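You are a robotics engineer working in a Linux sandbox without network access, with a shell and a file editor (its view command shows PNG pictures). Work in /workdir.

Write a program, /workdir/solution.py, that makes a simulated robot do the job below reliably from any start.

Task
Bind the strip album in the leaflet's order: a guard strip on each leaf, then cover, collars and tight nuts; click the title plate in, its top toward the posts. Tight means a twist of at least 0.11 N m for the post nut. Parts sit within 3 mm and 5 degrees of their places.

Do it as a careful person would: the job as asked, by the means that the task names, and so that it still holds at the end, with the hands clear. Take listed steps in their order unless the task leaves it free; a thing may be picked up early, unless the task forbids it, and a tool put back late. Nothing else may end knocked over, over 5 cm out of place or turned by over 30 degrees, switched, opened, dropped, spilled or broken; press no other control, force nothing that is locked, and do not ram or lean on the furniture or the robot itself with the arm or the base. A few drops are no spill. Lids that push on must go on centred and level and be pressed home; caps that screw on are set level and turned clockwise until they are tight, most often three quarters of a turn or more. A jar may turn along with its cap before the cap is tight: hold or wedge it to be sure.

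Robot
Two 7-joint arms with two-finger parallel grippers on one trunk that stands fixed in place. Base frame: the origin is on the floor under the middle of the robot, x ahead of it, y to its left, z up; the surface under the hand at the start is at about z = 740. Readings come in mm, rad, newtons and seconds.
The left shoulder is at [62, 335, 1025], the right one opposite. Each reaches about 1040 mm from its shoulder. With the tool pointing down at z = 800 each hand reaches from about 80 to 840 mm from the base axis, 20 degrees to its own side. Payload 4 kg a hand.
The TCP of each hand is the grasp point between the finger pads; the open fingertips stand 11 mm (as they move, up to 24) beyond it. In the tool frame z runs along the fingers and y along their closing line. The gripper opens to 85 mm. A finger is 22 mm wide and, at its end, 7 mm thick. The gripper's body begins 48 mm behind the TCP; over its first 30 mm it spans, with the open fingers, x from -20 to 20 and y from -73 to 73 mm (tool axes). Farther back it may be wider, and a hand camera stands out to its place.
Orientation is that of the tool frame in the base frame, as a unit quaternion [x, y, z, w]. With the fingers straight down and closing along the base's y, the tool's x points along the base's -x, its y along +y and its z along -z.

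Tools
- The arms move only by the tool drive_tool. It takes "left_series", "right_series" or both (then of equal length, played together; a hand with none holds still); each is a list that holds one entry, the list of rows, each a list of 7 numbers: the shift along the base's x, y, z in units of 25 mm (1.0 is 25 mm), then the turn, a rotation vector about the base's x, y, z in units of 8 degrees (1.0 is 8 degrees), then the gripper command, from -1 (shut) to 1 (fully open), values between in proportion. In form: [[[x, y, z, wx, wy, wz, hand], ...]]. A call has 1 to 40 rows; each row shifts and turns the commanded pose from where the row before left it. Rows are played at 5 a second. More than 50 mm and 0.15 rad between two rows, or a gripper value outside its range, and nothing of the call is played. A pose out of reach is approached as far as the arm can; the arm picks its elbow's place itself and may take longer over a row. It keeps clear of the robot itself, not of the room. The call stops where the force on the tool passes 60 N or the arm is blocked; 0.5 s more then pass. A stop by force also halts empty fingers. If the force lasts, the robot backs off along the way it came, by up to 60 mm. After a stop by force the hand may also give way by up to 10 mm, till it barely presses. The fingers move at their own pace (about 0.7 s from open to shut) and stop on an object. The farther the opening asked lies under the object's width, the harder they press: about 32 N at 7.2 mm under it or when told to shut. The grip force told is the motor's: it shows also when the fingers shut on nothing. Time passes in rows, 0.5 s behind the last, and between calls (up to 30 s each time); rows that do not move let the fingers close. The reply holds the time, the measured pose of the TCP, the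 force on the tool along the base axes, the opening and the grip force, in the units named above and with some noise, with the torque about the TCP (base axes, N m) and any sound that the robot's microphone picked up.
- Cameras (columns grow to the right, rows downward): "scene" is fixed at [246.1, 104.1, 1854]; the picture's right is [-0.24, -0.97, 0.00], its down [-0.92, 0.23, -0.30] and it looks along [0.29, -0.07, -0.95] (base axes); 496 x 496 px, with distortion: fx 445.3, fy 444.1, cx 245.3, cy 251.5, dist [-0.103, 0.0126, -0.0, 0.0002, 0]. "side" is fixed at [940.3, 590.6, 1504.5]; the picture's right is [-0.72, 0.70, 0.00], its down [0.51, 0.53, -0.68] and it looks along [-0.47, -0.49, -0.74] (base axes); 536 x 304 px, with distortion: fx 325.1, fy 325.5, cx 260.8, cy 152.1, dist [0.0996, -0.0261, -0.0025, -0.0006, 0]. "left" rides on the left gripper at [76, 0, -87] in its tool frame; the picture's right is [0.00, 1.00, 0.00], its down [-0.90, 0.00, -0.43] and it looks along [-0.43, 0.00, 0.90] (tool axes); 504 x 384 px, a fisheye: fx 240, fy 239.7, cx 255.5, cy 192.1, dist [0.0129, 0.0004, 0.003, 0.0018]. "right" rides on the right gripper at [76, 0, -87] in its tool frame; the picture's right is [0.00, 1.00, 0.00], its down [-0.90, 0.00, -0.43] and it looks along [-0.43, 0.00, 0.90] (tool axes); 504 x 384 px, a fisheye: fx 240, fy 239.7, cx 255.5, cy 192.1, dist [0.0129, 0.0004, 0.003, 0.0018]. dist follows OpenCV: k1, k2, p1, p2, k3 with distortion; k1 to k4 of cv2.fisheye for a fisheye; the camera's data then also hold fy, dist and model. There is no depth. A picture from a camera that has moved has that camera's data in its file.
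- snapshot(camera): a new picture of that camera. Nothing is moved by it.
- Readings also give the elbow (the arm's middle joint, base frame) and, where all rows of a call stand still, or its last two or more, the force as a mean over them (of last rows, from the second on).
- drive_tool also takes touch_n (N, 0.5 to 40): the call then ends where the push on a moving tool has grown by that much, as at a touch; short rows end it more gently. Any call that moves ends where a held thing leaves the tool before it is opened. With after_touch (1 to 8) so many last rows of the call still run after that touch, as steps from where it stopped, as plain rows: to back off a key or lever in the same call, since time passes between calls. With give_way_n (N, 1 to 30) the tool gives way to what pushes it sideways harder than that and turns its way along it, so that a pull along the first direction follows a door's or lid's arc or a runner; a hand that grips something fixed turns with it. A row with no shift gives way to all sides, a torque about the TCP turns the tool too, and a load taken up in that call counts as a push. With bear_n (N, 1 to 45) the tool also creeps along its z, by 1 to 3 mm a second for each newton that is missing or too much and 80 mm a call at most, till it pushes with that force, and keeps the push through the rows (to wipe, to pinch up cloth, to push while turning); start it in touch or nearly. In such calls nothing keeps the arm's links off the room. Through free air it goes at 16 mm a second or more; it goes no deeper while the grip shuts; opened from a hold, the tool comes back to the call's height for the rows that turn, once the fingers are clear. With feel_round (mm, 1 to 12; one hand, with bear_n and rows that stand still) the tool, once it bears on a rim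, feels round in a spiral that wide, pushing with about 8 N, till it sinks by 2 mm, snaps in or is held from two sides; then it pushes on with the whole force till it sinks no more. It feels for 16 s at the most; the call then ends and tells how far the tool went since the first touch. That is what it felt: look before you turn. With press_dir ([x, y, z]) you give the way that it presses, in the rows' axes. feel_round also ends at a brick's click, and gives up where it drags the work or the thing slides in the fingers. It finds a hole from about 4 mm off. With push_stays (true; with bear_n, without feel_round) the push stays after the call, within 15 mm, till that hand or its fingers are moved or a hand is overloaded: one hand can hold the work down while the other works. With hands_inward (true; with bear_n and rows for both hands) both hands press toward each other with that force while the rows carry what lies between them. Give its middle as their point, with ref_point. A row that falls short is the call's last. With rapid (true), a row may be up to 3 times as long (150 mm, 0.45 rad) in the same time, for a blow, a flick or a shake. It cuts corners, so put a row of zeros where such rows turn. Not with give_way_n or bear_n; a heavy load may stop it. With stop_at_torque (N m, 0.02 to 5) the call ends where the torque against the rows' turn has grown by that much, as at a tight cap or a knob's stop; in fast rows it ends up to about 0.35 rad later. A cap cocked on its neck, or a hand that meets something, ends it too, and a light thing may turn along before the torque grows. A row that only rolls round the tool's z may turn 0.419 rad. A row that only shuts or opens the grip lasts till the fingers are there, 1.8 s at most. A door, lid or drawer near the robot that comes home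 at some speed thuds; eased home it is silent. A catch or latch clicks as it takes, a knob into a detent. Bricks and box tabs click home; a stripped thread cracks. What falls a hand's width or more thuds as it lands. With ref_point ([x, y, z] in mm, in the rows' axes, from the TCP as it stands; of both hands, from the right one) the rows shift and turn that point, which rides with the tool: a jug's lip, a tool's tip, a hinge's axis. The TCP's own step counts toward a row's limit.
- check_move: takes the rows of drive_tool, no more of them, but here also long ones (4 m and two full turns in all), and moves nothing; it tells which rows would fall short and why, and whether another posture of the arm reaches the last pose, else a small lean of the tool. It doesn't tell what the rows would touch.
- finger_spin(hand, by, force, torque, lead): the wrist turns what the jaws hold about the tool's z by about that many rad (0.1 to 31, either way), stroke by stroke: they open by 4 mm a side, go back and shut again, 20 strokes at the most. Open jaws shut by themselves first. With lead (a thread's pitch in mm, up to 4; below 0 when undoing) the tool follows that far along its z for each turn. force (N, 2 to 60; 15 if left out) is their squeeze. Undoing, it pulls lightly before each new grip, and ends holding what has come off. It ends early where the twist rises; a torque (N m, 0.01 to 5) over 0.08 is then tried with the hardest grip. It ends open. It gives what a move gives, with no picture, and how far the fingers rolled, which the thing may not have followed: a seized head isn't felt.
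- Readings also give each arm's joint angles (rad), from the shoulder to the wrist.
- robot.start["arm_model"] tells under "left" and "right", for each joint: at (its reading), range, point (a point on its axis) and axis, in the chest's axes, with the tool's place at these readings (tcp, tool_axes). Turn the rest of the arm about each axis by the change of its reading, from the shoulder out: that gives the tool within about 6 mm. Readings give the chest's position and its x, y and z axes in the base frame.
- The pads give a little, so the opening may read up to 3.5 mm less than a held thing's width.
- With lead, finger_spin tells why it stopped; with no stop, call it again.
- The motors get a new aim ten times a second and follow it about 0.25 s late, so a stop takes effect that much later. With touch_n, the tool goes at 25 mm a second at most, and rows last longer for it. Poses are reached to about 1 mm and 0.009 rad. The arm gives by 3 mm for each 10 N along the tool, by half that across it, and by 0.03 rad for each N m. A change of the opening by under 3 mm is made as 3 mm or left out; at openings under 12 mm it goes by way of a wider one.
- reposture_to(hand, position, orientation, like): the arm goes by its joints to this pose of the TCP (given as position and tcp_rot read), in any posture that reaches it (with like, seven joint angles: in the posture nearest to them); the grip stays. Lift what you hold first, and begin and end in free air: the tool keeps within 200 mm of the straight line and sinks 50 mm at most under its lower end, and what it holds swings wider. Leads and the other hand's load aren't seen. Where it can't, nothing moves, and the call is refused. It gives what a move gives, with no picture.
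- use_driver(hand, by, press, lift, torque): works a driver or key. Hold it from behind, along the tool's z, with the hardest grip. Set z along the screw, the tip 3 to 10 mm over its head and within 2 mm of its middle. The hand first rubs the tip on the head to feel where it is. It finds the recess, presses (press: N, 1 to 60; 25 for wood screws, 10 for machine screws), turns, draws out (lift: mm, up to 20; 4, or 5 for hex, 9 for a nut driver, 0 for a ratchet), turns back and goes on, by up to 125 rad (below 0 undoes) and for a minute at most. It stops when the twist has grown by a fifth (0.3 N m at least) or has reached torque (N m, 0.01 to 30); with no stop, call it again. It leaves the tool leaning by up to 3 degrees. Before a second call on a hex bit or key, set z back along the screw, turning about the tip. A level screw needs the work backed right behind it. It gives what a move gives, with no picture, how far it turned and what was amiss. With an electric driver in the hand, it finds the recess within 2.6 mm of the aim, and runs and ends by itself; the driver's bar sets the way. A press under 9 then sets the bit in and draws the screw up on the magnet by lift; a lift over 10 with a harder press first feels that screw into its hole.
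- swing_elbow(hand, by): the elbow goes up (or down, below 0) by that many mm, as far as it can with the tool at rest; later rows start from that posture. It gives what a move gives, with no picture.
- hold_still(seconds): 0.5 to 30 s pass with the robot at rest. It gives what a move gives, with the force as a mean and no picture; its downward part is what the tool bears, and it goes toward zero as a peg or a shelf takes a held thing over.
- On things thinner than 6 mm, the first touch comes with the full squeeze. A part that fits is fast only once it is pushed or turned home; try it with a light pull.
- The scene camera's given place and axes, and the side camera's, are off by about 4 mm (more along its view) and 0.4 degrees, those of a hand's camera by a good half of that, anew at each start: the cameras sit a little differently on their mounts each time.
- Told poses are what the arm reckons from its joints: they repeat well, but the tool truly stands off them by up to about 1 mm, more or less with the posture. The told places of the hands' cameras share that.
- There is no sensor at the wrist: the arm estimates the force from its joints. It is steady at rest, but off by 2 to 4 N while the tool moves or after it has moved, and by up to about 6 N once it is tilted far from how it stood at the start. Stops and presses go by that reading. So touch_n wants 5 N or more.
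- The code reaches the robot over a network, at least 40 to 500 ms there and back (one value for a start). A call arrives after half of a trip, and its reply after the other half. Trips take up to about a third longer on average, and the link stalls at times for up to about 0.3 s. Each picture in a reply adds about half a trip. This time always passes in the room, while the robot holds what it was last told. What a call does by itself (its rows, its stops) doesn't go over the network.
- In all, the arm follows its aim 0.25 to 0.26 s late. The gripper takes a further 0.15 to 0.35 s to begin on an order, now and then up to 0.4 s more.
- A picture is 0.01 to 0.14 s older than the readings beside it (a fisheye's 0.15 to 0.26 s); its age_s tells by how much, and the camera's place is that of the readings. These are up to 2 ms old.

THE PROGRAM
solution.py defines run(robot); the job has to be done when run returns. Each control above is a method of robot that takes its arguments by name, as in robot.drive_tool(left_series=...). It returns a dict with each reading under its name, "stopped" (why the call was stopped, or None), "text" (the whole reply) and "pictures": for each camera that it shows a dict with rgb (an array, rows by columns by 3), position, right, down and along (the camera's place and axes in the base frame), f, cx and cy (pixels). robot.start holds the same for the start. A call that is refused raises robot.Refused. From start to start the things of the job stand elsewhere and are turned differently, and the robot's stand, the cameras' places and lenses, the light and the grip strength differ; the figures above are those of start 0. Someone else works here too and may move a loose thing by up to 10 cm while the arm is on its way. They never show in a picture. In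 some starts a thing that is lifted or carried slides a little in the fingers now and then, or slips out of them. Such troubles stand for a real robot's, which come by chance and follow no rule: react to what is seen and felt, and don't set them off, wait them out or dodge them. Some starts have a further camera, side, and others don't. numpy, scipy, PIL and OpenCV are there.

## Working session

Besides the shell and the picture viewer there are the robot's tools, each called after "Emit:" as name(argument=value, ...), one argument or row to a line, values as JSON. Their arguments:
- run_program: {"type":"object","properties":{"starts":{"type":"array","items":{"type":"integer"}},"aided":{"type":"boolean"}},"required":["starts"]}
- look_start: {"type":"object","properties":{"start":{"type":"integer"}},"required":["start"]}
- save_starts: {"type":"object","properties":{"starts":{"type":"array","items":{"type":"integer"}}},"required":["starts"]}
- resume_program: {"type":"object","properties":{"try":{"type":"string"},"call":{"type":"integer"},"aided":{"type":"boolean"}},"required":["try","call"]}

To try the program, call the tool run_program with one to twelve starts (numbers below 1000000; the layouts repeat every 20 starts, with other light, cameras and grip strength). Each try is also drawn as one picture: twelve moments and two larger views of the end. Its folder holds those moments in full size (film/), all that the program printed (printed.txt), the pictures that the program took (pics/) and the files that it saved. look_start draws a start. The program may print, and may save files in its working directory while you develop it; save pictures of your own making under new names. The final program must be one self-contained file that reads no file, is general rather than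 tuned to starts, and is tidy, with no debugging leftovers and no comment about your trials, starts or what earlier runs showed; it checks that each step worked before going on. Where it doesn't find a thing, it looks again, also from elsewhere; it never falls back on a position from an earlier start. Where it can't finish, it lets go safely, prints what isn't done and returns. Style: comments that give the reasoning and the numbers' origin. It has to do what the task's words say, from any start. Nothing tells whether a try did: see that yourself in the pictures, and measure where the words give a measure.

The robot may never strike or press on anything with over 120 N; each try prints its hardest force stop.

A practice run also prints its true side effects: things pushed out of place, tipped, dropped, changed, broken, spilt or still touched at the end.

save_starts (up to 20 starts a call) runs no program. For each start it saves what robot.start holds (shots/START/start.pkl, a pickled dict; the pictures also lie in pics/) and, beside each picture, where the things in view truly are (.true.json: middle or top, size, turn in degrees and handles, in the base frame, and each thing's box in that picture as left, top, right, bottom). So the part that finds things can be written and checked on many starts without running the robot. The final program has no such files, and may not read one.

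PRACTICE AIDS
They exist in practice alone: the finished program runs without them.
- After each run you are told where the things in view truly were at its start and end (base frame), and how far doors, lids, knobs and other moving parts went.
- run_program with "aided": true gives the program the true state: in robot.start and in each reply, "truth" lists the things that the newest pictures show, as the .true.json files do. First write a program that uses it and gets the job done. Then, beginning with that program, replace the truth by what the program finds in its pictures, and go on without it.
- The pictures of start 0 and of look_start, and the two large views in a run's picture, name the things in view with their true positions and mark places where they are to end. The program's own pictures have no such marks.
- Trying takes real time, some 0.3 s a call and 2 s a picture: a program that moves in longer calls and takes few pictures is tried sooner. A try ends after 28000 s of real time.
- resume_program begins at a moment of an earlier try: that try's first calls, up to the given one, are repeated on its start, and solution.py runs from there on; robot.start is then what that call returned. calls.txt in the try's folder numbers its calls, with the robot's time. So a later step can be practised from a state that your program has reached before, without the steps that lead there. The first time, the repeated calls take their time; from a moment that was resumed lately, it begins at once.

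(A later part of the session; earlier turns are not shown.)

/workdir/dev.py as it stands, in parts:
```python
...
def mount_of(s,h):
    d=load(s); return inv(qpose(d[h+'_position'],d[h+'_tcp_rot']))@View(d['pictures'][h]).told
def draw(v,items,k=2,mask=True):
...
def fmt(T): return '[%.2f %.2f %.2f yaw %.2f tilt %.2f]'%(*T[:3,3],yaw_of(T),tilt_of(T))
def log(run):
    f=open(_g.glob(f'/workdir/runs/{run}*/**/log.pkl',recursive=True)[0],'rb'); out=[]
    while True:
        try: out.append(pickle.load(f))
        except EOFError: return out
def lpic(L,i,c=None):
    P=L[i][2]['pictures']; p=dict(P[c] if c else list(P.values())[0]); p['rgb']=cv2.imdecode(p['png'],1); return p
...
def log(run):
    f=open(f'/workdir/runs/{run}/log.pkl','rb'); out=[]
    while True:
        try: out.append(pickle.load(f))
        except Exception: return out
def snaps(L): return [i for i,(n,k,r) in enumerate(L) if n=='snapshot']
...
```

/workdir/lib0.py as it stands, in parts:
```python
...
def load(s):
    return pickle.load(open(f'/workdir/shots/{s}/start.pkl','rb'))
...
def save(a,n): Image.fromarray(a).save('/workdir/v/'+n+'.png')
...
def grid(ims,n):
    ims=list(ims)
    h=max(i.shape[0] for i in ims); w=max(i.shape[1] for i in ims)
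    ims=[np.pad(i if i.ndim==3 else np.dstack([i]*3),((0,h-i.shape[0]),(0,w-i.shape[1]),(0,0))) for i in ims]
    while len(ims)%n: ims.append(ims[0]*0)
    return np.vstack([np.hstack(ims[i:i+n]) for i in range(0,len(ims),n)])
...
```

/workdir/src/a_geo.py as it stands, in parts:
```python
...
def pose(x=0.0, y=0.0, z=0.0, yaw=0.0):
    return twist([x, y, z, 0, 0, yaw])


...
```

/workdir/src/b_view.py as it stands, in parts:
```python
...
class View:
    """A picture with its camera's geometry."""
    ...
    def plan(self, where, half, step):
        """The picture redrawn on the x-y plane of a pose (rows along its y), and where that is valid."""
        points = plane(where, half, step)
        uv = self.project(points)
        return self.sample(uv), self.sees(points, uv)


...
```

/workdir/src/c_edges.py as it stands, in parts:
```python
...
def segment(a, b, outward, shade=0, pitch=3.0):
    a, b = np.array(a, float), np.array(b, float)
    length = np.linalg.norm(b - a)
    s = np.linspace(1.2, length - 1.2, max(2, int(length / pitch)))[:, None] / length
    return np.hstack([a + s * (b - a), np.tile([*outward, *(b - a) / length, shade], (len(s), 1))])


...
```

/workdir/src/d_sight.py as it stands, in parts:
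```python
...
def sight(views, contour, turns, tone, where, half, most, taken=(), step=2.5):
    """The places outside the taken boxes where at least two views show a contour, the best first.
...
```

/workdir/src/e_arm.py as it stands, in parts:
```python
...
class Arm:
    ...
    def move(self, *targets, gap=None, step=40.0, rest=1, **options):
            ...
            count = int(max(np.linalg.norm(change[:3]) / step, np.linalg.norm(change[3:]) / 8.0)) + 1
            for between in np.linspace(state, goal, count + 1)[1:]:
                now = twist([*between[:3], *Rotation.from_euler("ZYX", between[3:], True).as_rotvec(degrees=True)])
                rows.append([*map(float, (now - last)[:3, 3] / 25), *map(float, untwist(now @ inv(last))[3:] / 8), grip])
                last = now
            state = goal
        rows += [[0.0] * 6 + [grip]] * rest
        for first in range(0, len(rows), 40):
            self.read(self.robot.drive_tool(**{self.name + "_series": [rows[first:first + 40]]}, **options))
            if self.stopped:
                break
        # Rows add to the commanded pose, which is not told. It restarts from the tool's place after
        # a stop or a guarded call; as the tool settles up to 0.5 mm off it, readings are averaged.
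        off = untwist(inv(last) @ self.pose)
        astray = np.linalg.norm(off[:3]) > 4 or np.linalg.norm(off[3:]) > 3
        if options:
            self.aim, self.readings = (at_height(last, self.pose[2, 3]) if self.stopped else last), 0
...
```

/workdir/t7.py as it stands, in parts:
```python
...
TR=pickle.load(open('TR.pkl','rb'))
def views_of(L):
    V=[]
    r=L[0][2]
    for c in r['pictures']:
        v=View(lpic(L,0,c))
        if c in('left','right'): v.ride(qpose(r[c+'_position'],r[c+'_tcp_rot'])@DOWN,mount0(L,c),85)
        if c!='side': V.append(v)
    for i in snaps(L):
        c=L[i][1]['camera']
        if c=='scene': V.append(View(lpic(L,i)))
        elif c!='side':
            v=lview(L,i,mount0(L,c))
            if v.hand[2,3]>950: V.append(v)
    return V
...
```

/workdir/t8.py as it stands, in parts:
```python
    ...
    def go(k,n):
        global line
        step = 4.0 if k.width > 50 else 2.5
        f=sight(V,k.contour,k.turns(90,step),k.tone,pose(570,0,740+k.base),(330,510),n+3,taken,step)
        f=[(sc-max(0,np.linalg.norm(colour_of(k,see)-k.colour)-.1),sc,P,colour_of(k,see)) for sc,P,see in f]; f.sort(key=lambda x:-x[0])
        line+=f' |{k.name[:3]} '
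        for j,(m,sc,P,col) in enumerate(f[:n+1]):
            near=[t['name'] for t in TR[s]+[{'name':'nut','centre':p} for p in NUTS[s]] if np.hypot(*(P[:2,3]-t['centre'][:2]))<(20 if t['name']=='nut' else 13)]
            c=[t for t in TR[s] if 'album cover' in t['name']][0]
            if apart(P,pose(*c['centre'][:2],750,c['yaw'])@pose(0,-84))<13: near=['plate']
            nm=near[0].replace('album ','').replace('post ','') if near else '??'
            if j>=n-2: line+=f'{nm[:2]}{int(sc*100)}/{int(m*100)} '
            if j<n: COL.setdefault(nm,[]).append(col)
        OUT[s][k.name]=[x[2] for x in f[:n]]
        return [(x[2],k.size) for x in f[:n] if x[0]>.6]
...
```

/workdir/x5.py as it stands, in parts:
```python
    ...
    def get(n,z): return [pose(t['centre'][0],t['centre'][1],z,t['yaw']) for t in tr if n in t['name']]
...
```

View /workdir/v/a.png

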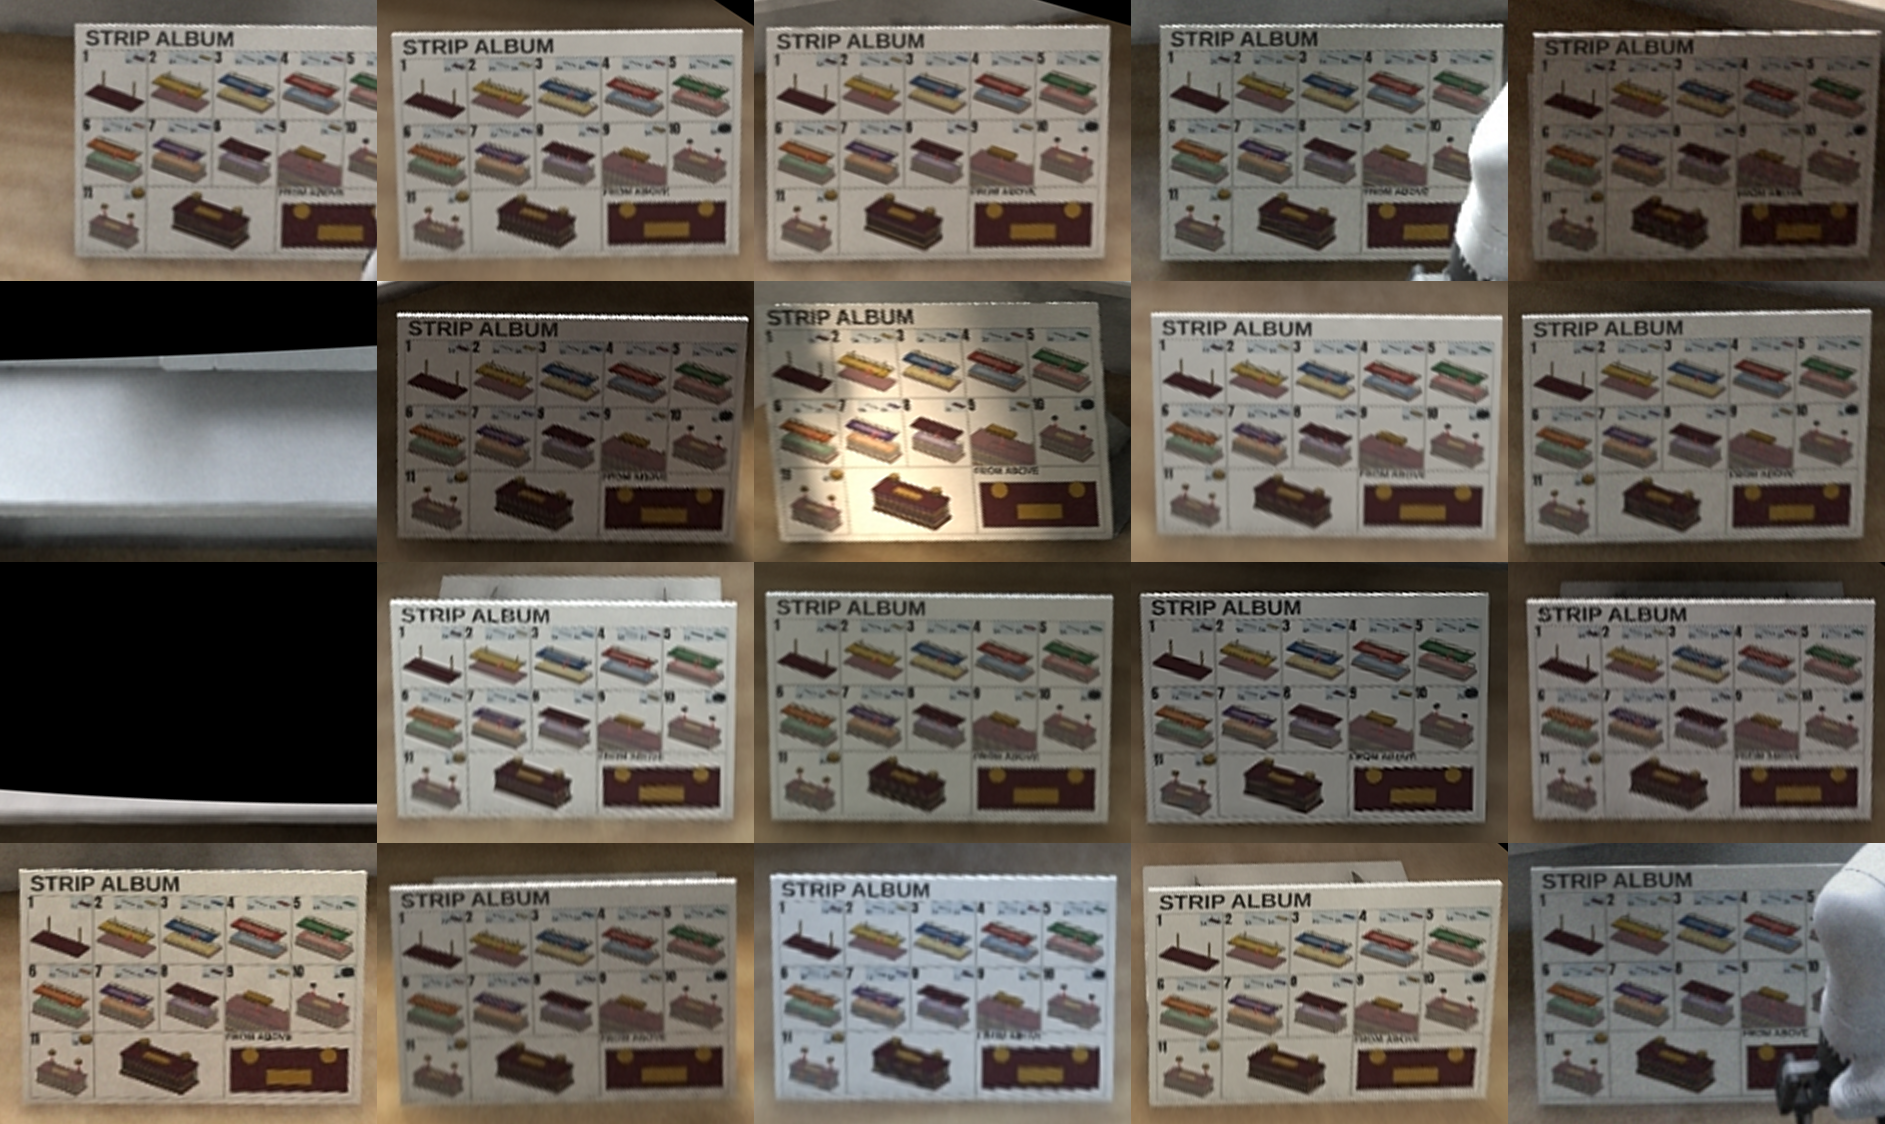

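```bash
cd /workdir && sed -i 's/-k.colour)-.1),sc/-k.colour)-(.25 if k.tone is brass else .1)),sc/' t8.py && time python t8.py
```

```text
0 |yel ye86/86 or80/52  |blu bl92/92 pu88/36  |red re84/84 co88/73  |gre gr91/91 or65/12  |ora ??69/69 ??68/21  |pur pu90/90 co83/42  |bac co91/91 ba88/88 ??51/34  |gua gu92/92 gu92/92 ??71/71  |tit pl90/90 ??71/68  |col co93/93 co88/88 ??81/68  |nut nu78/78 nu68/68 ??68/68  26
1 |yel ye91/91 or77/49  |blu bl93/93 pu88/36  |red re91/91 co81/67  |gre gr92/92 ??53/9  |ora or88/88 ??57/41  |pur pu91/91 ba81/39  |bac ba85/85 co84/84 ??48/42  |gua gu93/93 gu93/93 ??57/57  |tit pl90/90 ??59/59  |col co95/95 co93/93 ??71/58  |nut nu93/93 nu86/86 ??70/70  25
2 |yel ye91/91 or72/46  |blu bl94/94 ??66/21  |red re91/91 ba79/60  |gre ??51/9 ??50/6  |ora or82/82 ??55/49  |pur ??63/57 ??63/57  |bac ba83/83 co82/82 ??56/41  |gua ??72/72 ??71/71 ??72/70  |tit pl89/89 ??88/88  |col co95/95 co95/95 ??73/67  |nut ??89/89 ??87/87 nu85/85  27
3 |yel ye85/85 or80/50  |blu bl93/93 pu89/37  |red re89/89 ba66/49  |gre gr86/86 ??42/-3  |ora or88/88 ??55/36  |pur pu91/91 ba65/27  |bac ba72/72 co67/63 ??50/48  |gua gu94/94 gu94/94 ??63/63  |tit pl92/92 ??63/63  |col co94/94 co92/92 ??80/61  |nut nu95/95 nu95/95 ??67/67  25
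4 |yel ye90/90 or74/47  |blu bl92/92 pu88/35  |red re90/90 ba71/52  |gre gr89/89 ??55/9  |ora or86/86 ??54/40  |pur pu91/91 ba74/36  |bac ba78/78 co60/58 ??49/47  |gua gu93/93 gu93/93 ??65/65  |tit pl87/87 ??61/24  |col co95/95 co87/87 ??76/76  |nut nu88/87 nu83/83 ??67/39  28
5 |yel ye89/89 or70/43  |blu bl92/92 pu90/36  |red re90/90 ba80/68  |gre gr92/92 ??44/-1  |ora or85/85 ??55/44  |pur pu92/92 ba79/36  |bac ba82/81 co79/79 ??49/47  |gua gu92/92 gu92/92 ??60/60  |tit pl90/90 ??75/75  |col co93/93 ??82/82 ??74/60  |nut nu93/93 nu87/87 ??58/58  28
6 |yel ye90/90 or69/44  |blu bl93/93 pu91/35  |red re92/92 ba87/76  |gre gr93/93 ??41/0  |ora or74/74 ??55/44  |pur pu93/93 ba85/40  |bac ba90/88 co82/76 ??57/34  |gua gu89/89 gu88/88 ??68/57  |tit ??64/64 ??68/42  |col co95/95 co94/94 ??80/65  |nut nu89/78 nu89/67 ??70/42  22
7 |yel ye89/89 or76/49  |blu bl91/91 pu87/35  |red re91/91 ba77/66  |gre gr89/89 ??42/-4  |ora or84/84 ??59/39  |pur pu89/89 ba77/32  |bac co71/71 ba80/69 ??49/46  |gua gu93/93 gu92/92 ??68/63  |tit pl89/89 ??67/67  |col co91/91 co92/89 co78/77  |nut nu95/95 nu93/93 ??69/69  24
8 |yel ye84/84 or74/48  |blu bl92/92 pu89/37  |red re89/89 ba79/62  |gre gr91/91 ??47/3  |ora or85/85 ??54/42  |pur pu92/92 ba79/38  |bac ba85/85 co73/73 ??50/44  |gua gu92/92 gu92/92 gu78/78  |tit pl72/72 ??57/57  |col co94/94 co91/91 ??69/57  |nut nu82/82 nu79/79 ??67/67  25
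9 |yel ye89/89 or77/52  |blu bl92/92 pu88/33  |red re91/91 ba80/68  |gre gr87/87 ??52/7  |ora or87/87 ??56/39  |pur pu90/90 ba81/31  |bac co80/73 ba85/71 ??50/48  |gua gu94/94 gu94/94 ??72/72  |tit pl89/89 ??64/39  |col co95/95 co95/95 ??75/73  |nut nu94/94 nu88/88 ??77/67  25
15 |yel ye88/88 or66/39  |blu bl92/92 pu89/35  |red re88/80 co81/59  |gre gr90/90 ??51/7  |ora or72/72 gu44/20  |pur pu91/91 ba82/41  |bac ba89/89 co84/84 ??60/38  |gua gu90/90 gu90/90 gu64/64  |tit pl89/89 ??74/74  |col co95/95 co92/92 ??73/60  |nut nu72/72 nu71/71 ??63/63  23
yellow leaf 11 [ 0.01 -0.58] [-0.04 -0.64] [ 0.03 -0.5 ]
blue leaf 11 [-0.51  0.64] [-0.56  0.6 ] [-0.47  0.68]
red leaf 11 [0.62 0.18] [0.45 0.14] [0.68 0.21]
green leaf 10 [-0.61 -0.13] [-0.66 -0.14] [-0.54 -0.12]
?? 10 [-0.   -0.07] [-0.17 -0.63] [0.32 0.61]
purple leaf 10 [0.11 0.77] [0.09 0.7 ] [0.12 0.82]
cover 11 [0.37 0.34] [0.24 0.27] [0.52 0.4 ]
back board 11 [0.42 0.33] [0.29 0.27] [0.6  0.42]
guard strip 63 [-0.15  0.2 ] [-0.19  0.13] [-0.11  0.27]
plate 10 [ 0.08 -0.69] [ 0.04 -0.77] [ 0.12 -0.58]
collar 21 [-0.12  0.22] [-0.19  0.16] [-0.08  0.29]
nut 20 [ 0.1 -0.8] [ 0.04 -1.08] [ 0.18 -0.58]
orange leaf 10 [ 0.29 -0.33] [ 0.21 -0.38] [ 0.34 -0.27]
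real	4m41.103s
user	4m40.484s
sys	0m0.887s
```

```bash
cd /workdir && cat > t15.py <<'E'
from t7 import *
ims=[]
for s in range(20):
    d=load(s); v=View(d['pictures']['scene'])
    im,ok=v.plan(pose(580,-40,745,-90),(620,340),2.6); im=(255*(im/np.percentile(im,97)).clip(0,1)**.7)[::-1].astype(np.uint8).copy()
    cv2.putText(im,str(s),(4,22),0,.8,(0,255,255),2); ims.append(im)
save(grid(ims,4),'a')
E
python t15.py
```

```text
(no output)
```

View /workdir/v/a.png

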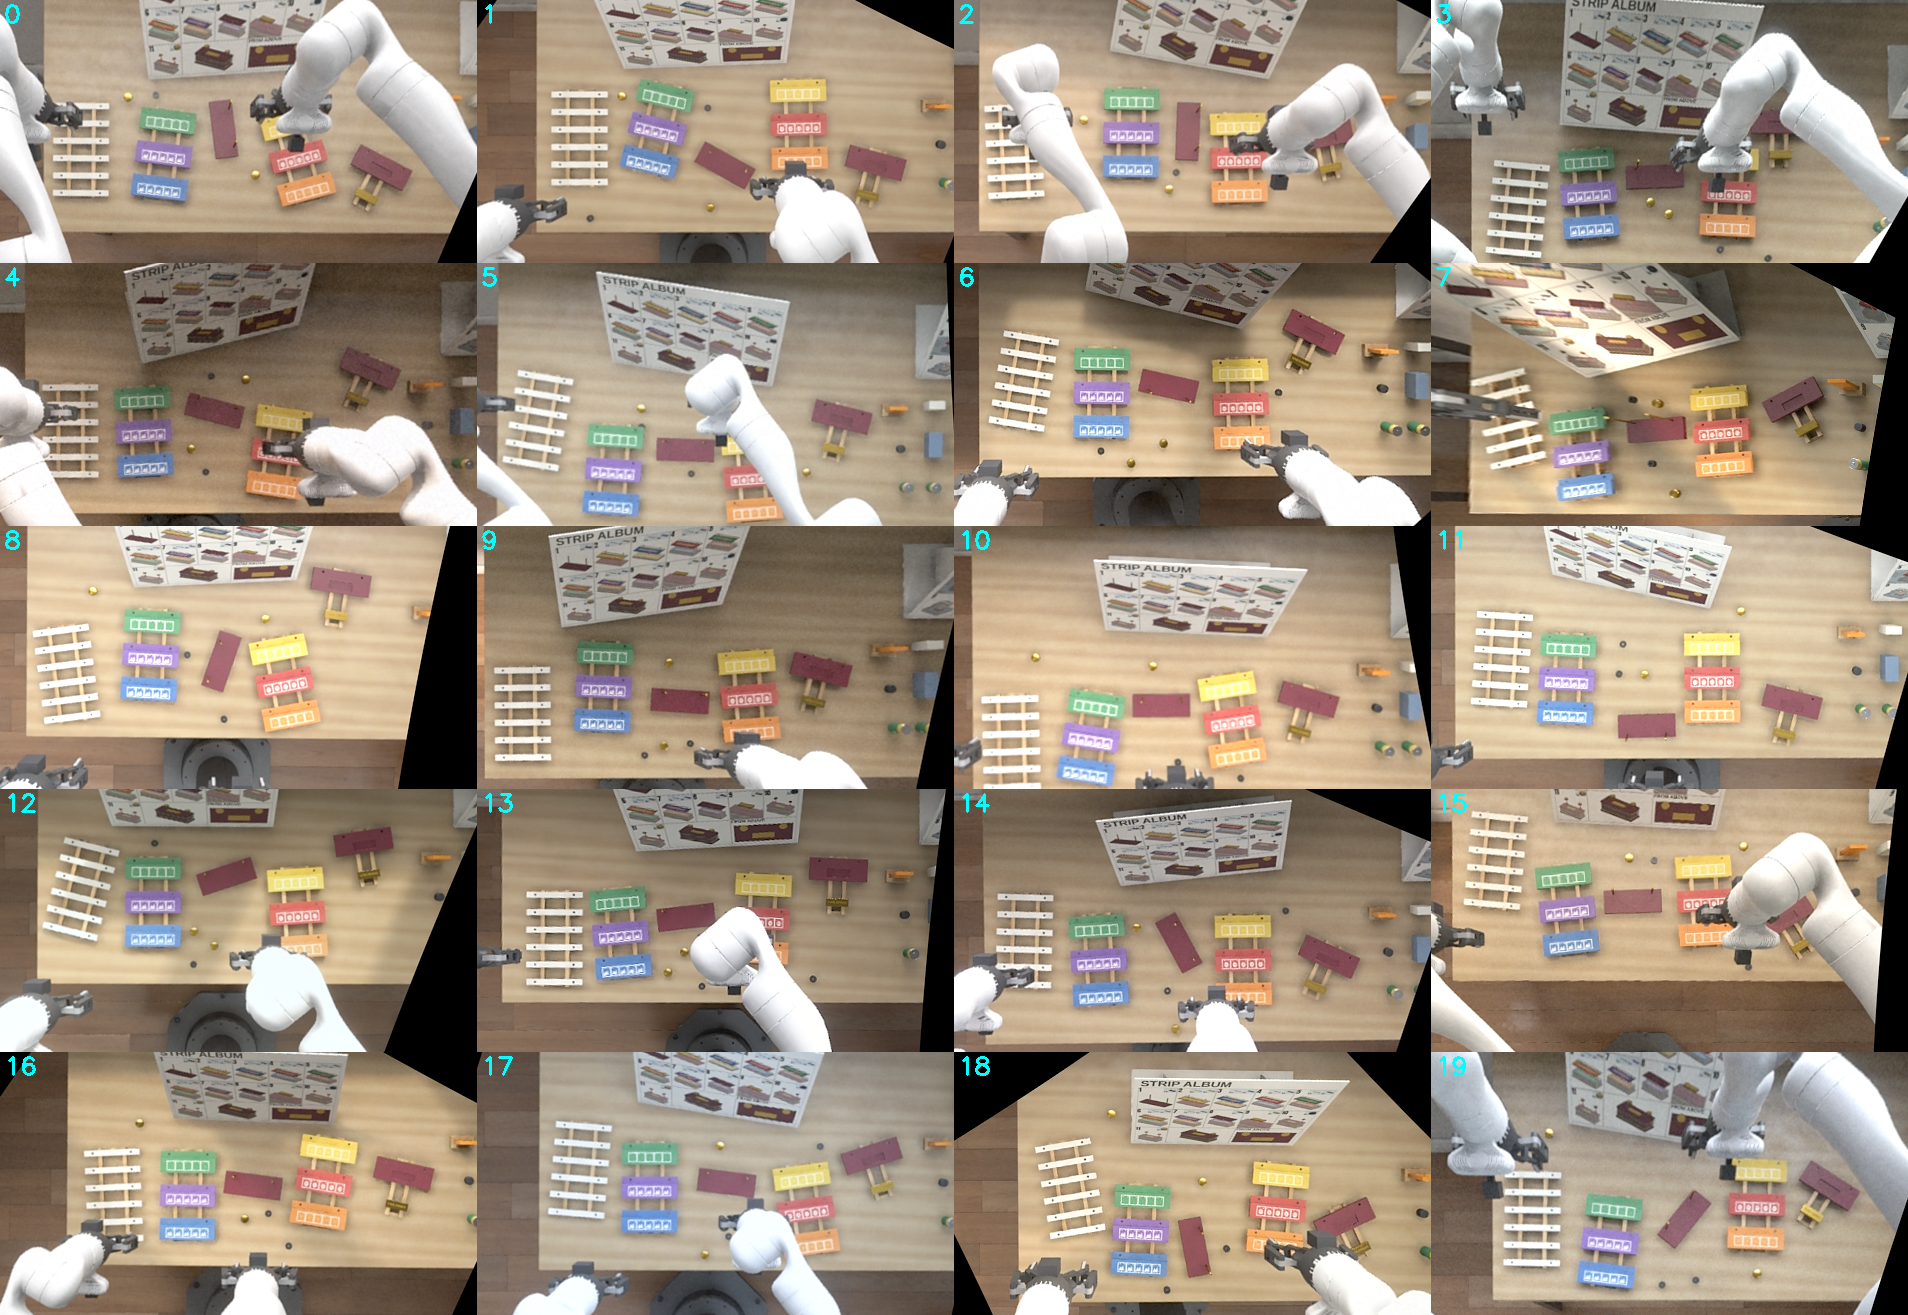

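```bash
cd /workdir && cat > t16.py <<'E'
from t7 import *
OUT=pickle.load(open('found.pkl','rb'))
print([fmt(p) for p in OUT[0]['orange leaf']],[ (t['centre'],t['yaw']) for t in TR[0] if 'orange album' in t['name']])
for s in (0,1,2,3,4,5,6,7,8,9,15):
    L=log(f'012_start{s}'); V=views_of(L)
    f=sight(V,segment((0,-212,1),(0,212,1),(-1,0,0)),np.arange(-36,37,1.5),paper,pose(720,0,740),(220,240),1,step=4)
    print(s,[(round(float(sc),2),fmt(F),len(see)) for sc,F,see in f],[ (t['name'],t['centre'],t['yaw'],t.get('size')) for t in TR[s] if 'leaflet' in t['name']])
E
python t16.py
```

```text
['[458.00 -200.00 750.00 yaw -76.50 tilt 0.00]'] [([427.0, -216.0, 753.0], -75.0)]
0 [(0.8, '[732.00 -8.00 740.00 yaw 4.50 tilt 0.00]', 6)] []
1 [(0.76, '[748.00 -44.00 740.00 yaw 3.00 tilt 0.00]', 5)] []
2 [(0.78, '[544.00 240.00 740.00 yaw -0.00 tilt 0.00]', 5)] []
3 [(0.93, '[596.00 20.00 740.00 yaw -4.50 tilt 0.00]', 5)] []
4 [(0.95, '[712.00 0.00 740.00 yaw 13.50 tilt 0.00]', 5)] []
5 [(0.94, '[636.00 8.00 740.00 yaw -9.00 tilt 0.00]', 4)] []
6 [(0.81, '[792.00 -16.00 740.00 yaw -15.00 tilt 0.00]', 3)] []
7 [(0.97, '[672.00 -20.00 740.00 yaw 13.50 tilt 0.00]', 6)] []
8 [(0.88, '[768.00 -4.00 740.00 yaw 3.00 tilt 0.00]', 4)] []
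9 [(0.96, '[688.00 144.00 740.00 yaw 7.50 tilt 0.00]', 5)] []
15 [(0.83, '[812.00 12.00 740.00 yaw -3.00 tilt 0.00]', 2)] []
```

```bash
cd /workdir && ls runs/00[3-9]*/printed.txt runs/010*/printed.txt | xargs wc -l; grep -h -E "^board|seated" runs/00[345]_start13/printed.txt | cut -c1-90 | head -28; echo; cut -c1-230 runs/010_start13/printed.txt | grep -v push | tail -42
```

```text
  111 runs/003_start13/printed.txt
   81 runs/004_start13/printed.txt
   98 runs/005_start13/printed.txt
   41 runs/006_start13/printed.txt
  145 runs/007_start13/printed.txt
  147 runs/008_start13/printed.txt
  181 runs/009_start13/printed.txt
  198 runs/010_start13/printed.txt
 1002 total

held [0.46, -0.85, -0.16, 0.08, 0.47, -0.82] 0.8648648648648649
251 cover [586.98 38.75 784.31 yaw -83.93 tilt 0.00] 0.89 posts [0.52, -0.3, -0.03, 0.0, 0.0, 0.02] 0.84 19
252 over [577.60 38.60 823.40 yaw -82.78 tilt 0.34] [-1.4  0.1 -0.5] [0.08, -0.16, 0.07] gap 20.1 30.1 
[0.12, -0.51, -0.56, 0.15, 0.21, 0.44]
254 touch [578.20 38.80 817.90 yaw -82.87 tilt 0.36] [-0.5 -0.2  2.2] [0.06, 0.09, 0.1] gap 20.1 30.0 stopped in row 11 (right hand): the force on the tool changed by as much as was asked; the commanded pose now lies on the row's 
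[-0.03, 0.11, -3.06, 0.24, 0.29, 0.35]
270 cover [587.70 39.57 784.50 yaw -84.02 tilt 0.00] 0.89 posts [-0.22, -0.46, -0.01, 0.0, 0.0, -0.14] 0.77 35
plate [-0.59, -8.67, 3.99, 0.0, 0.0, 0.4] 0.7931034482758621
273 feel [579.70 38.60 821.40 yaw -84.09 tilt 0.16] [ 1.5 -1.6  0.6] [0.26, 0.1, 0.12] gap 0.0 20.2 stopped in row 10 (right hand): the force on the tool changed by as much as was asked; the commanded pose now lies on the row's li
[0.13, -8.06, 36.9, -0.01, -0.16, -0.06]
274 press [579.80 38.60 819.30 yaw -84.00 tilt 0.41] [-4.3 -4.8 21. ] [0.05, 0.18, 0.15] gap 0.0 20.1 heard: snap
collar [408.08 -3.04 740.00 yaw -180.00 tilt 0.00] 0.9375
279 grip [407.80 -3.60 765.20 yaw -179.89 tilt 0.11] [-1.8  0.   1.9] [0.04, -0.22, 0.19] gap 17.9 29.8 
held [-0.16, 0.34, 0.0, -0.0, -0.0, 0.0] 0.8888888888888888
281 cover [587.68 39.66 783.76 yaw -84.06 tilt 0.00] 0.82 posts [0.07, -0.23, -0.11, 0.0, 0.0, 0.15] 0.75 36
[-0.42, -0.45, -0.14, 0.11, 0.11, -0.13]
284 down [613.00 -7.80 823.90 yaw -173.93 tilt 0.16] [-0.2 -0.5  1.4] [0.04, 0.04, 0.21] gap 17.9 29.6 stopped in row 11 (right hand): the force on the tool changed by as much as was asked; the commanded pose now lies on the row's
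[-0.8, -0.4, 8.06, 0.12, 0.22, -0.13]
288 cover [587.46 39.79 783.52 yaw -84.13 tilt 0.00] 0.73 posts [0.3, -0.49, -0.04, 0.0, 0.0, 0.09] 0.75 36
collar [427.66 -292.31 740.00 yaw -180.00 tilt 0.00] 0.9375
292 grip [427.80 -291.60 765.40 yaw -179.77 tilt 0.26] [-1.1  0.5  2. ] [0.07, -0.27, 0.29] gap 17.5 30.2 
held [-0.13, -0.9, -0.0, 0.0, -0.0, -0.0] 0.9714285714285714
294 cover [587.40 39.78 783.90 yaw -84.07 tilt 0.00] 0.81 posts [0.15, 0.15, 0.04, 0.0, 0.0, 0.04] 0.67 36
[0.01, -0.64, 0.26, -0.12, 0.02, -0.24]
297 down [602.60 91.40 817.70 yaw -174.04 tilt 0.36] [1.5 0.4 0.2] [0.07, 0.18, 0.37] gap 17.5 29.6 
[-0.33, -0.11, 1.36, -0.12, 0.02, -0.24]
301 cover [587.84 39.61 783.23 yaw -84.00 tilt 0.00] 0.77 posts [-0.07, -0.19, 0.0, 0.0, 0.0, 0.02] 0.81 36
nut [496.09 42.70 740.00 yaw -180.00 tilt 0.00] 0.775
305 grip [496.30 43.50 765.30 yaw -179.89 tilt 0.26] [0.6 0.  1.1] [0.12, 0.15, 0.28] gap 20.5 30.0 
held [-0.46, -0.32, -0.03, -0.0, 0.0, 0.0] 0.8333333333333334
307 cover [587.66 39.60 783.18 yaw -84.03 tilt 0.00] 0.74 posts [0.22, -0.14, -0.04, 0.0, 0.0, -0.02] 0.75 36
[-0.14, 0.27, -0.17, -0.01, -0.01, 0.0]
310 down [612.70 -7.90 828.70 yaw -173.93 tilt 0.26] [ 0.  -0.3  1.7] [0.07, 0.03, 0.17] gap 20.5 30.3 stopped in row 10 (right hand): the force on the tool changed by as much as was asked; the commanded pose now lies on the row's
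[-0.33, 0.11, 7.23, -0.01, -0.01, 0.0]
312 spin [614.80 -7.60 826.40 yaw 38.43 tilt 0.77] [-1.2 -0.2  0. ] [0.0, -0.14, 0.12] gap 31.5 0.1 fingers rolled: 12.008 | strokes: 5
313 cover [587.73 38.98 783.46 yaw -84.26 tilt 0.00] 0.5 posts [-0.29, 0.24, 0.07, 0.0, 0.0, 0.08] 0.56 18
314 spin [611.90 -9.70 824.10 yaw 70.78 tilt 0.70] [0.1 1.1 1.6] [-0.13, 0.09, 0.1] gap 31.5 0.0 fingers rolled: 12.008 | strokes: 5
315 cover [589.02 40.17 783.76 yaw -86.17 tilt 0.00] 0.91 posts [0.15, -0.2, -0.04, 0.0, 0.0, -0.06] 0.39 18
316 spin [612.60 -9.40 822.90 yaw 102.59 tilt 1.24] [0.  0.7 0.9] [-0.09, 0.05, 0.16] gap 31.5 0.0 fingers rolled: 12.008 | strokes: 5
317 cover [589.67 40.09 783.93 yaw -86.08 tilt 0.00] 0.76 posts [0.2, -0.09, -0.05, 0.0, 0.0, -0.11] 0.53 32
318 spin [612.40 -8.90 822.90 yaw -113.25 tilt 1.06] [ 1.3  0.9 -0.2] [0.01, 0.1, 0.1] gap 31.5 0.0 fingers rolled: 1.658 | strokes: 3 | stopped: the twist at the wrist rose to the torque asked for
319 cover [587.69 39.52 783.66 yaw -84.96 tilt 0.00] 0.78 posts [0.38, -0.4, 0.07, 0.0, 0.0, -0.13] 0.65 37
```

```bash
cd /workdir && cat > t17.py <<'E'
from dev import *
d=load(0); print([np.degrees(j['range']).round() for j in d['arm_model']['left']['joints']] if 'joints' in d['arm_model']['left'] else d['arm_model']['left'].keys())
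print(np.array([load(s)['left_position']+load(s)['right_position'] if isinstance(load(s)['left_position'],list) else np.r_[load(s)['left_position'],load(s)['right_position']] for s in range(20)]).round()[:, :].T)
E=[]
for s in (0,1,3,4,5):
    L=[x for x in log(f'012_start{s}') if x[0]=='drive_tool']
    for (n,k,r),(n2,k2,r2) in zip(L,L[1:]):
        h='left' if 'left_series' in k else 'right'
        if h+'_series' not in k2: E.append(np.linalg.norm(np.subtract(r[h+'_position'],r2[h+'_position'])))
print(np.round(E,1))
E
python t17.py
```

```text
dict_keys(['at', 'range', 'point', 'axis', 'slides', 'tcp', 'tool_axes'])
[[ 509.  461.  522.  493.  515.  529.  486.  543.  430.  467.  455.  459.  460.  507.  515.  480.  495.  417.  475.  470.]
 [ 366.  289.  347.  387.  403.  428.  396.  465.  333.  602.  432.  402.  289.  362.  357.  403.  226.  196.  266.  272.]
 [1017. 1020.  991. 1020. 1069. 1004. 1034. 1019. 1076. 1023. 1038. 1092. 1060. 1054. 1052. 1008. 1010. 1071. 1040. 1084.]
 [ 534.  506.  448.  374.  453.  538.  526.  452.  376.  374.  376.  376.  533.  534.  454.  524.  448.  528.  511.  532.]
 [-100. -198. -102.  -45.  -81.  -77. -135.  -84.   -9.   41.   12.  -21. -107. -100.  -75. -144. -103. -126. -186. -110.]
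 [ 988. 1046. 1081. 1050. 1048.  993. 1002. 1029. 1030. 1019.  996. 1064. 1014.  994. 1078. 1012. 1078.  994. 1021.  998.]]
[0.5 0.6 0.4 0.2 0.5 0.1 0.2 0.3 0.3 0.4]
```

```bash
cd /workdir && grep -h "^254 touch" runs/010_start13/printed.txt | cut -c100-; grep -h -E "board |seated" runs/007_start13/printed.txt | cut -c1-90 | head -26; grep -h -E "held" runs/007_start13/printed.txt | awk '{print $9}' | tr '\n' ' '; grep -h "^gap" runs/007_start13/printed.txt | awk '{print $2}' | tr '\n' ' '; python -c "
from dev import *
print(np.degrees(load(0)['arm_model']['left']['range']).round().tolist())"; sed -n 20,32p runs/007_start13/printed.txt | cut -c1-200
```

```text
.0 stopped in row 11 (right hand): the force on the tool changed by as much as was asked; the commanded pose now lies on the row's line, as far along as the tool got
board [0.07, 0.07, 0.1, 0.0, 0.0, 0.23] 0.97 225
35 seated [-0.18, 0.32, 0.63, -0.31, 0.4, -0.3] 0.98
board [0.31, -0.22, -0.02, 0.0, 0.0, 0.01] 0.93 178
53 seated [-0.05, 0.02, 0.16, 0.16, -0.44, -0.09] 0.92
board [-0.26, -0.15, -0.02, 0.0, 0.0, -0.2] 0.85 150
70 seated [0.31, -0.18, 1.14, -1.27, -0.61, 0.13] 0.9
board [-0.1, -0.11, -0.01, 0.0, 0.0, 0.15] 0.95 165
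87 seated [-0.05, -0.06, 0.89, -0.05, -0.88, -0.05] 0.93
board [0.02, 0.37, 0.04, 0.0, 0.0, -0.25] 0.97 148
105 seated [-0.35, -0.63, 0.37, 0.08, 0.32, -0.15] 0.91
board [0.05, -0.56, -0.01, 0.0, 0.0, 0.21] 0.92 149
123 seated [-0.66, 0.19, 1.18, 0.01, -1.17, 0.02] 0.96
board [-0.69, -0.59, -0.01, 0.0, 0.0, -0.33] 0.89 122
140 seated [-0.23, 0.73, 0.26, -0.72, -0.37, -0.14] 0.89
board [0.1, 0.03, -0.02, 0.0, 0.0, -0.01] 0.91 141
157 seated [0.08, -0.13, 1.51, -0.01, -1.22, 0.06] 0.93
board [-0.24, -0.1, -0.01, 0.0, 0.0, 0.04] 0.87 85
175 seated [0.14, 0.34, 0.92, -0.41, 0.54, 0.4] 0.93
board [0.45, -0.38, -0.02, 0.0, 0.0, -0.06] 0.9 126
193 seated [0.21, 1.27, -0.82, -0.05, -1.72, -0.26] 0.02
board [-0.06, 0.22, -0.0, 0.0, 0.0, 0.04] 0.8 100
210 seated [0.74, 1.73, -0.21, 2.64, 3.77, -0.44] 0.44
board [0.19, 0.12, -0.03, 0.0, 0.0, -0.12] 0.78 117
227 seated [0.19, 0.05, 1.19, -0.1, -0.69, 0.32] 0.88
board [-0.6, -0.39, -0.0, 0.0, 0.0, -0.05] 0.92 59
245 seated [-0.45, 1.18, -0.05, 0.65, -0.36, 0.06] 0.94
0.96 0.95 0.93 0.94 0.98 0.97 0.96 0.95 0.94 0.94 0.97 0.93 0.94 0.94 0.92 0.93 0.97 0.93 0.98 0.97 0.94 0.94 0.96 0.98 0.96 0.92 0.96 0.95 0.98 0.94 0.98 0.99 0.94 0.97 0.94 0.95 0.97 0.86 0.85 55.9 14.8 55.9 14.8 55.9 14.8 55.9 15.2 55.9 14.8 55.9 14.8 58.1 [[-175.0, 175.0], [-126.0, 126.0], [-175.0, 175.0], [2.0, 145.0], [-175.0, 175.0], [-117.0, 117.0], [-175.0, 175.0]]
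in [-0.13, -0.28, -0.52, -0.2, 0.09, -0.11] [0.9 0.7 0.3]
48 held [-0.05, 0.08, -0.22, -0.09, 0.1, -0.05] 0.97
down [0.02, 0.11, -0.27, -0.2, 0.09, -0.11] [0.2 2.8 0.6] None
right_elbow: [136.1, -339.9, 1439.1] | left joints allow a turn about the tool's z of: [2.618, -4.538] | chest position: [-0.1, 0.0, 1024.9] | chest axes: [[1.0, 0.0, 0.0], [0.0, 1.0, 0.0], [0.0, 0.0,
53 seated [-0.05, 0.02, 0.16, 0.16, -0.44, -0.09] 0.92
55 blue seen 0.78 [460.36 197.32 750.02 yaw -84.91 tilt 0.18] 0.99
gap 55.9 [0.2 0.  0.7]
61 held [-0.01, 0.12, -0.15, -0.34, 0.05, 0.1] 0.96 264
board [-0.26, -0.15, -0.02, 0.0, 0.0, -0.2] 0.85 150
over [0.43, -0.23, -0.03, 0.18, 0.03, 0.11] [0.  1.6 0.1]
63 held [-0.03, -0.04, -0.14, 0.04, 0.05, -0.03] 0.95
in [0.37, 0.08, -0.23, 0.18, 0.03, 0.11] [0.5 1.  0.2]
65 held [0.01, -0.07, -0.11, -0.39, -0.01, -0.01] 0.94
```

```bash
cd /workdir && grep -B9 -A12 "^193 seated" runs/007_start13/printed.txt | grep -v elbow| cut -c1-150; cat > t18.py <<'E'
from dev import *
L=log('007_start13')
I=[i for i in snaps(L) if 176<i<212]; print(I)
save(grid([lpic(L,i)['rgb'] for i in I[1:]],3),'a')
E
python t18.py
```

```text
gap 14.8 [0.  0.7 0.1]
184 held [0.19, -0.12, -0.19, -0.03, 0.05, 0.32] 0.95 122
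board [0.45, -0.38, -0.02, 0.0, 0.0, -0.06] 0.9 126
over [-1.01, -0.26, 0.1, -0.03, 0.24, 0.27] [-0.4  1.5  0.6]
186 held [-0.11, -0.03, -0.04, 0.08, 0.0, -0.01] 0.98
in [-0.83, -0.48, 0.1, -0.04, 0.07, -0.22] [-0.5  1.9 -0.2]
188 held [-0.06, -0.01, -0.16, -0.13, 0.04, -0.03] 0.94
down [-0.83, -0.49, 17.43, -0.28, 0.17, -0.3] [0.1 2.2 1.6] stopped in row 4 (left hand): the force on the tool changed by as much as was asked; the c
193 seated [0.21, 1.27, -0.82, -0.05, -1.72, -0.26] 0.02
195 purple seen 0.75 [547.05 205.20 749.90 yaw -84.91 tilt 0.14] 0.99
gap 55.9 [1.5 0.2 0.4]
201 held [0.44, 0.33, 0.13, -0.71, 0.03, 0.02] 0.98 264
board [-0.06, 0.22, -0.0, 0.0, 0.0, 0.04] 0.8 100
over [0.54, 0.13, 0.04, -0.12, 0.04, 0.16] [-1.   1.1  0.4]
203 held [-0.12, -0.04, -0.2, -0.02, -0.01, 0.06] 0.99
in [0.32, -0.07, 1.43, -0.2, -0.04, 0.16] [-0.2  1.4  3.4]
205 held [-0.16, -0.07, -0.29, -0.39, 0.01, 0.04] 0.94
down [0.16, -0.56, 20.94, -0.12, 0.04, 0.16] [0.3 1.2 1.8] stopped in row 2 (left hand): the force on the tool changed by as much as was asked; the co
210 seated [0.74, 1.73, -0.21, 2.64, 3.77, -0.44] 0.44
212 strip seen 0.9 [646.26 375.33 749.52 yaw -90.17 tilt 0.15] 0.97
[178, 184, 186, 188, 193, 195, 201, 203, 205, 210]
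```

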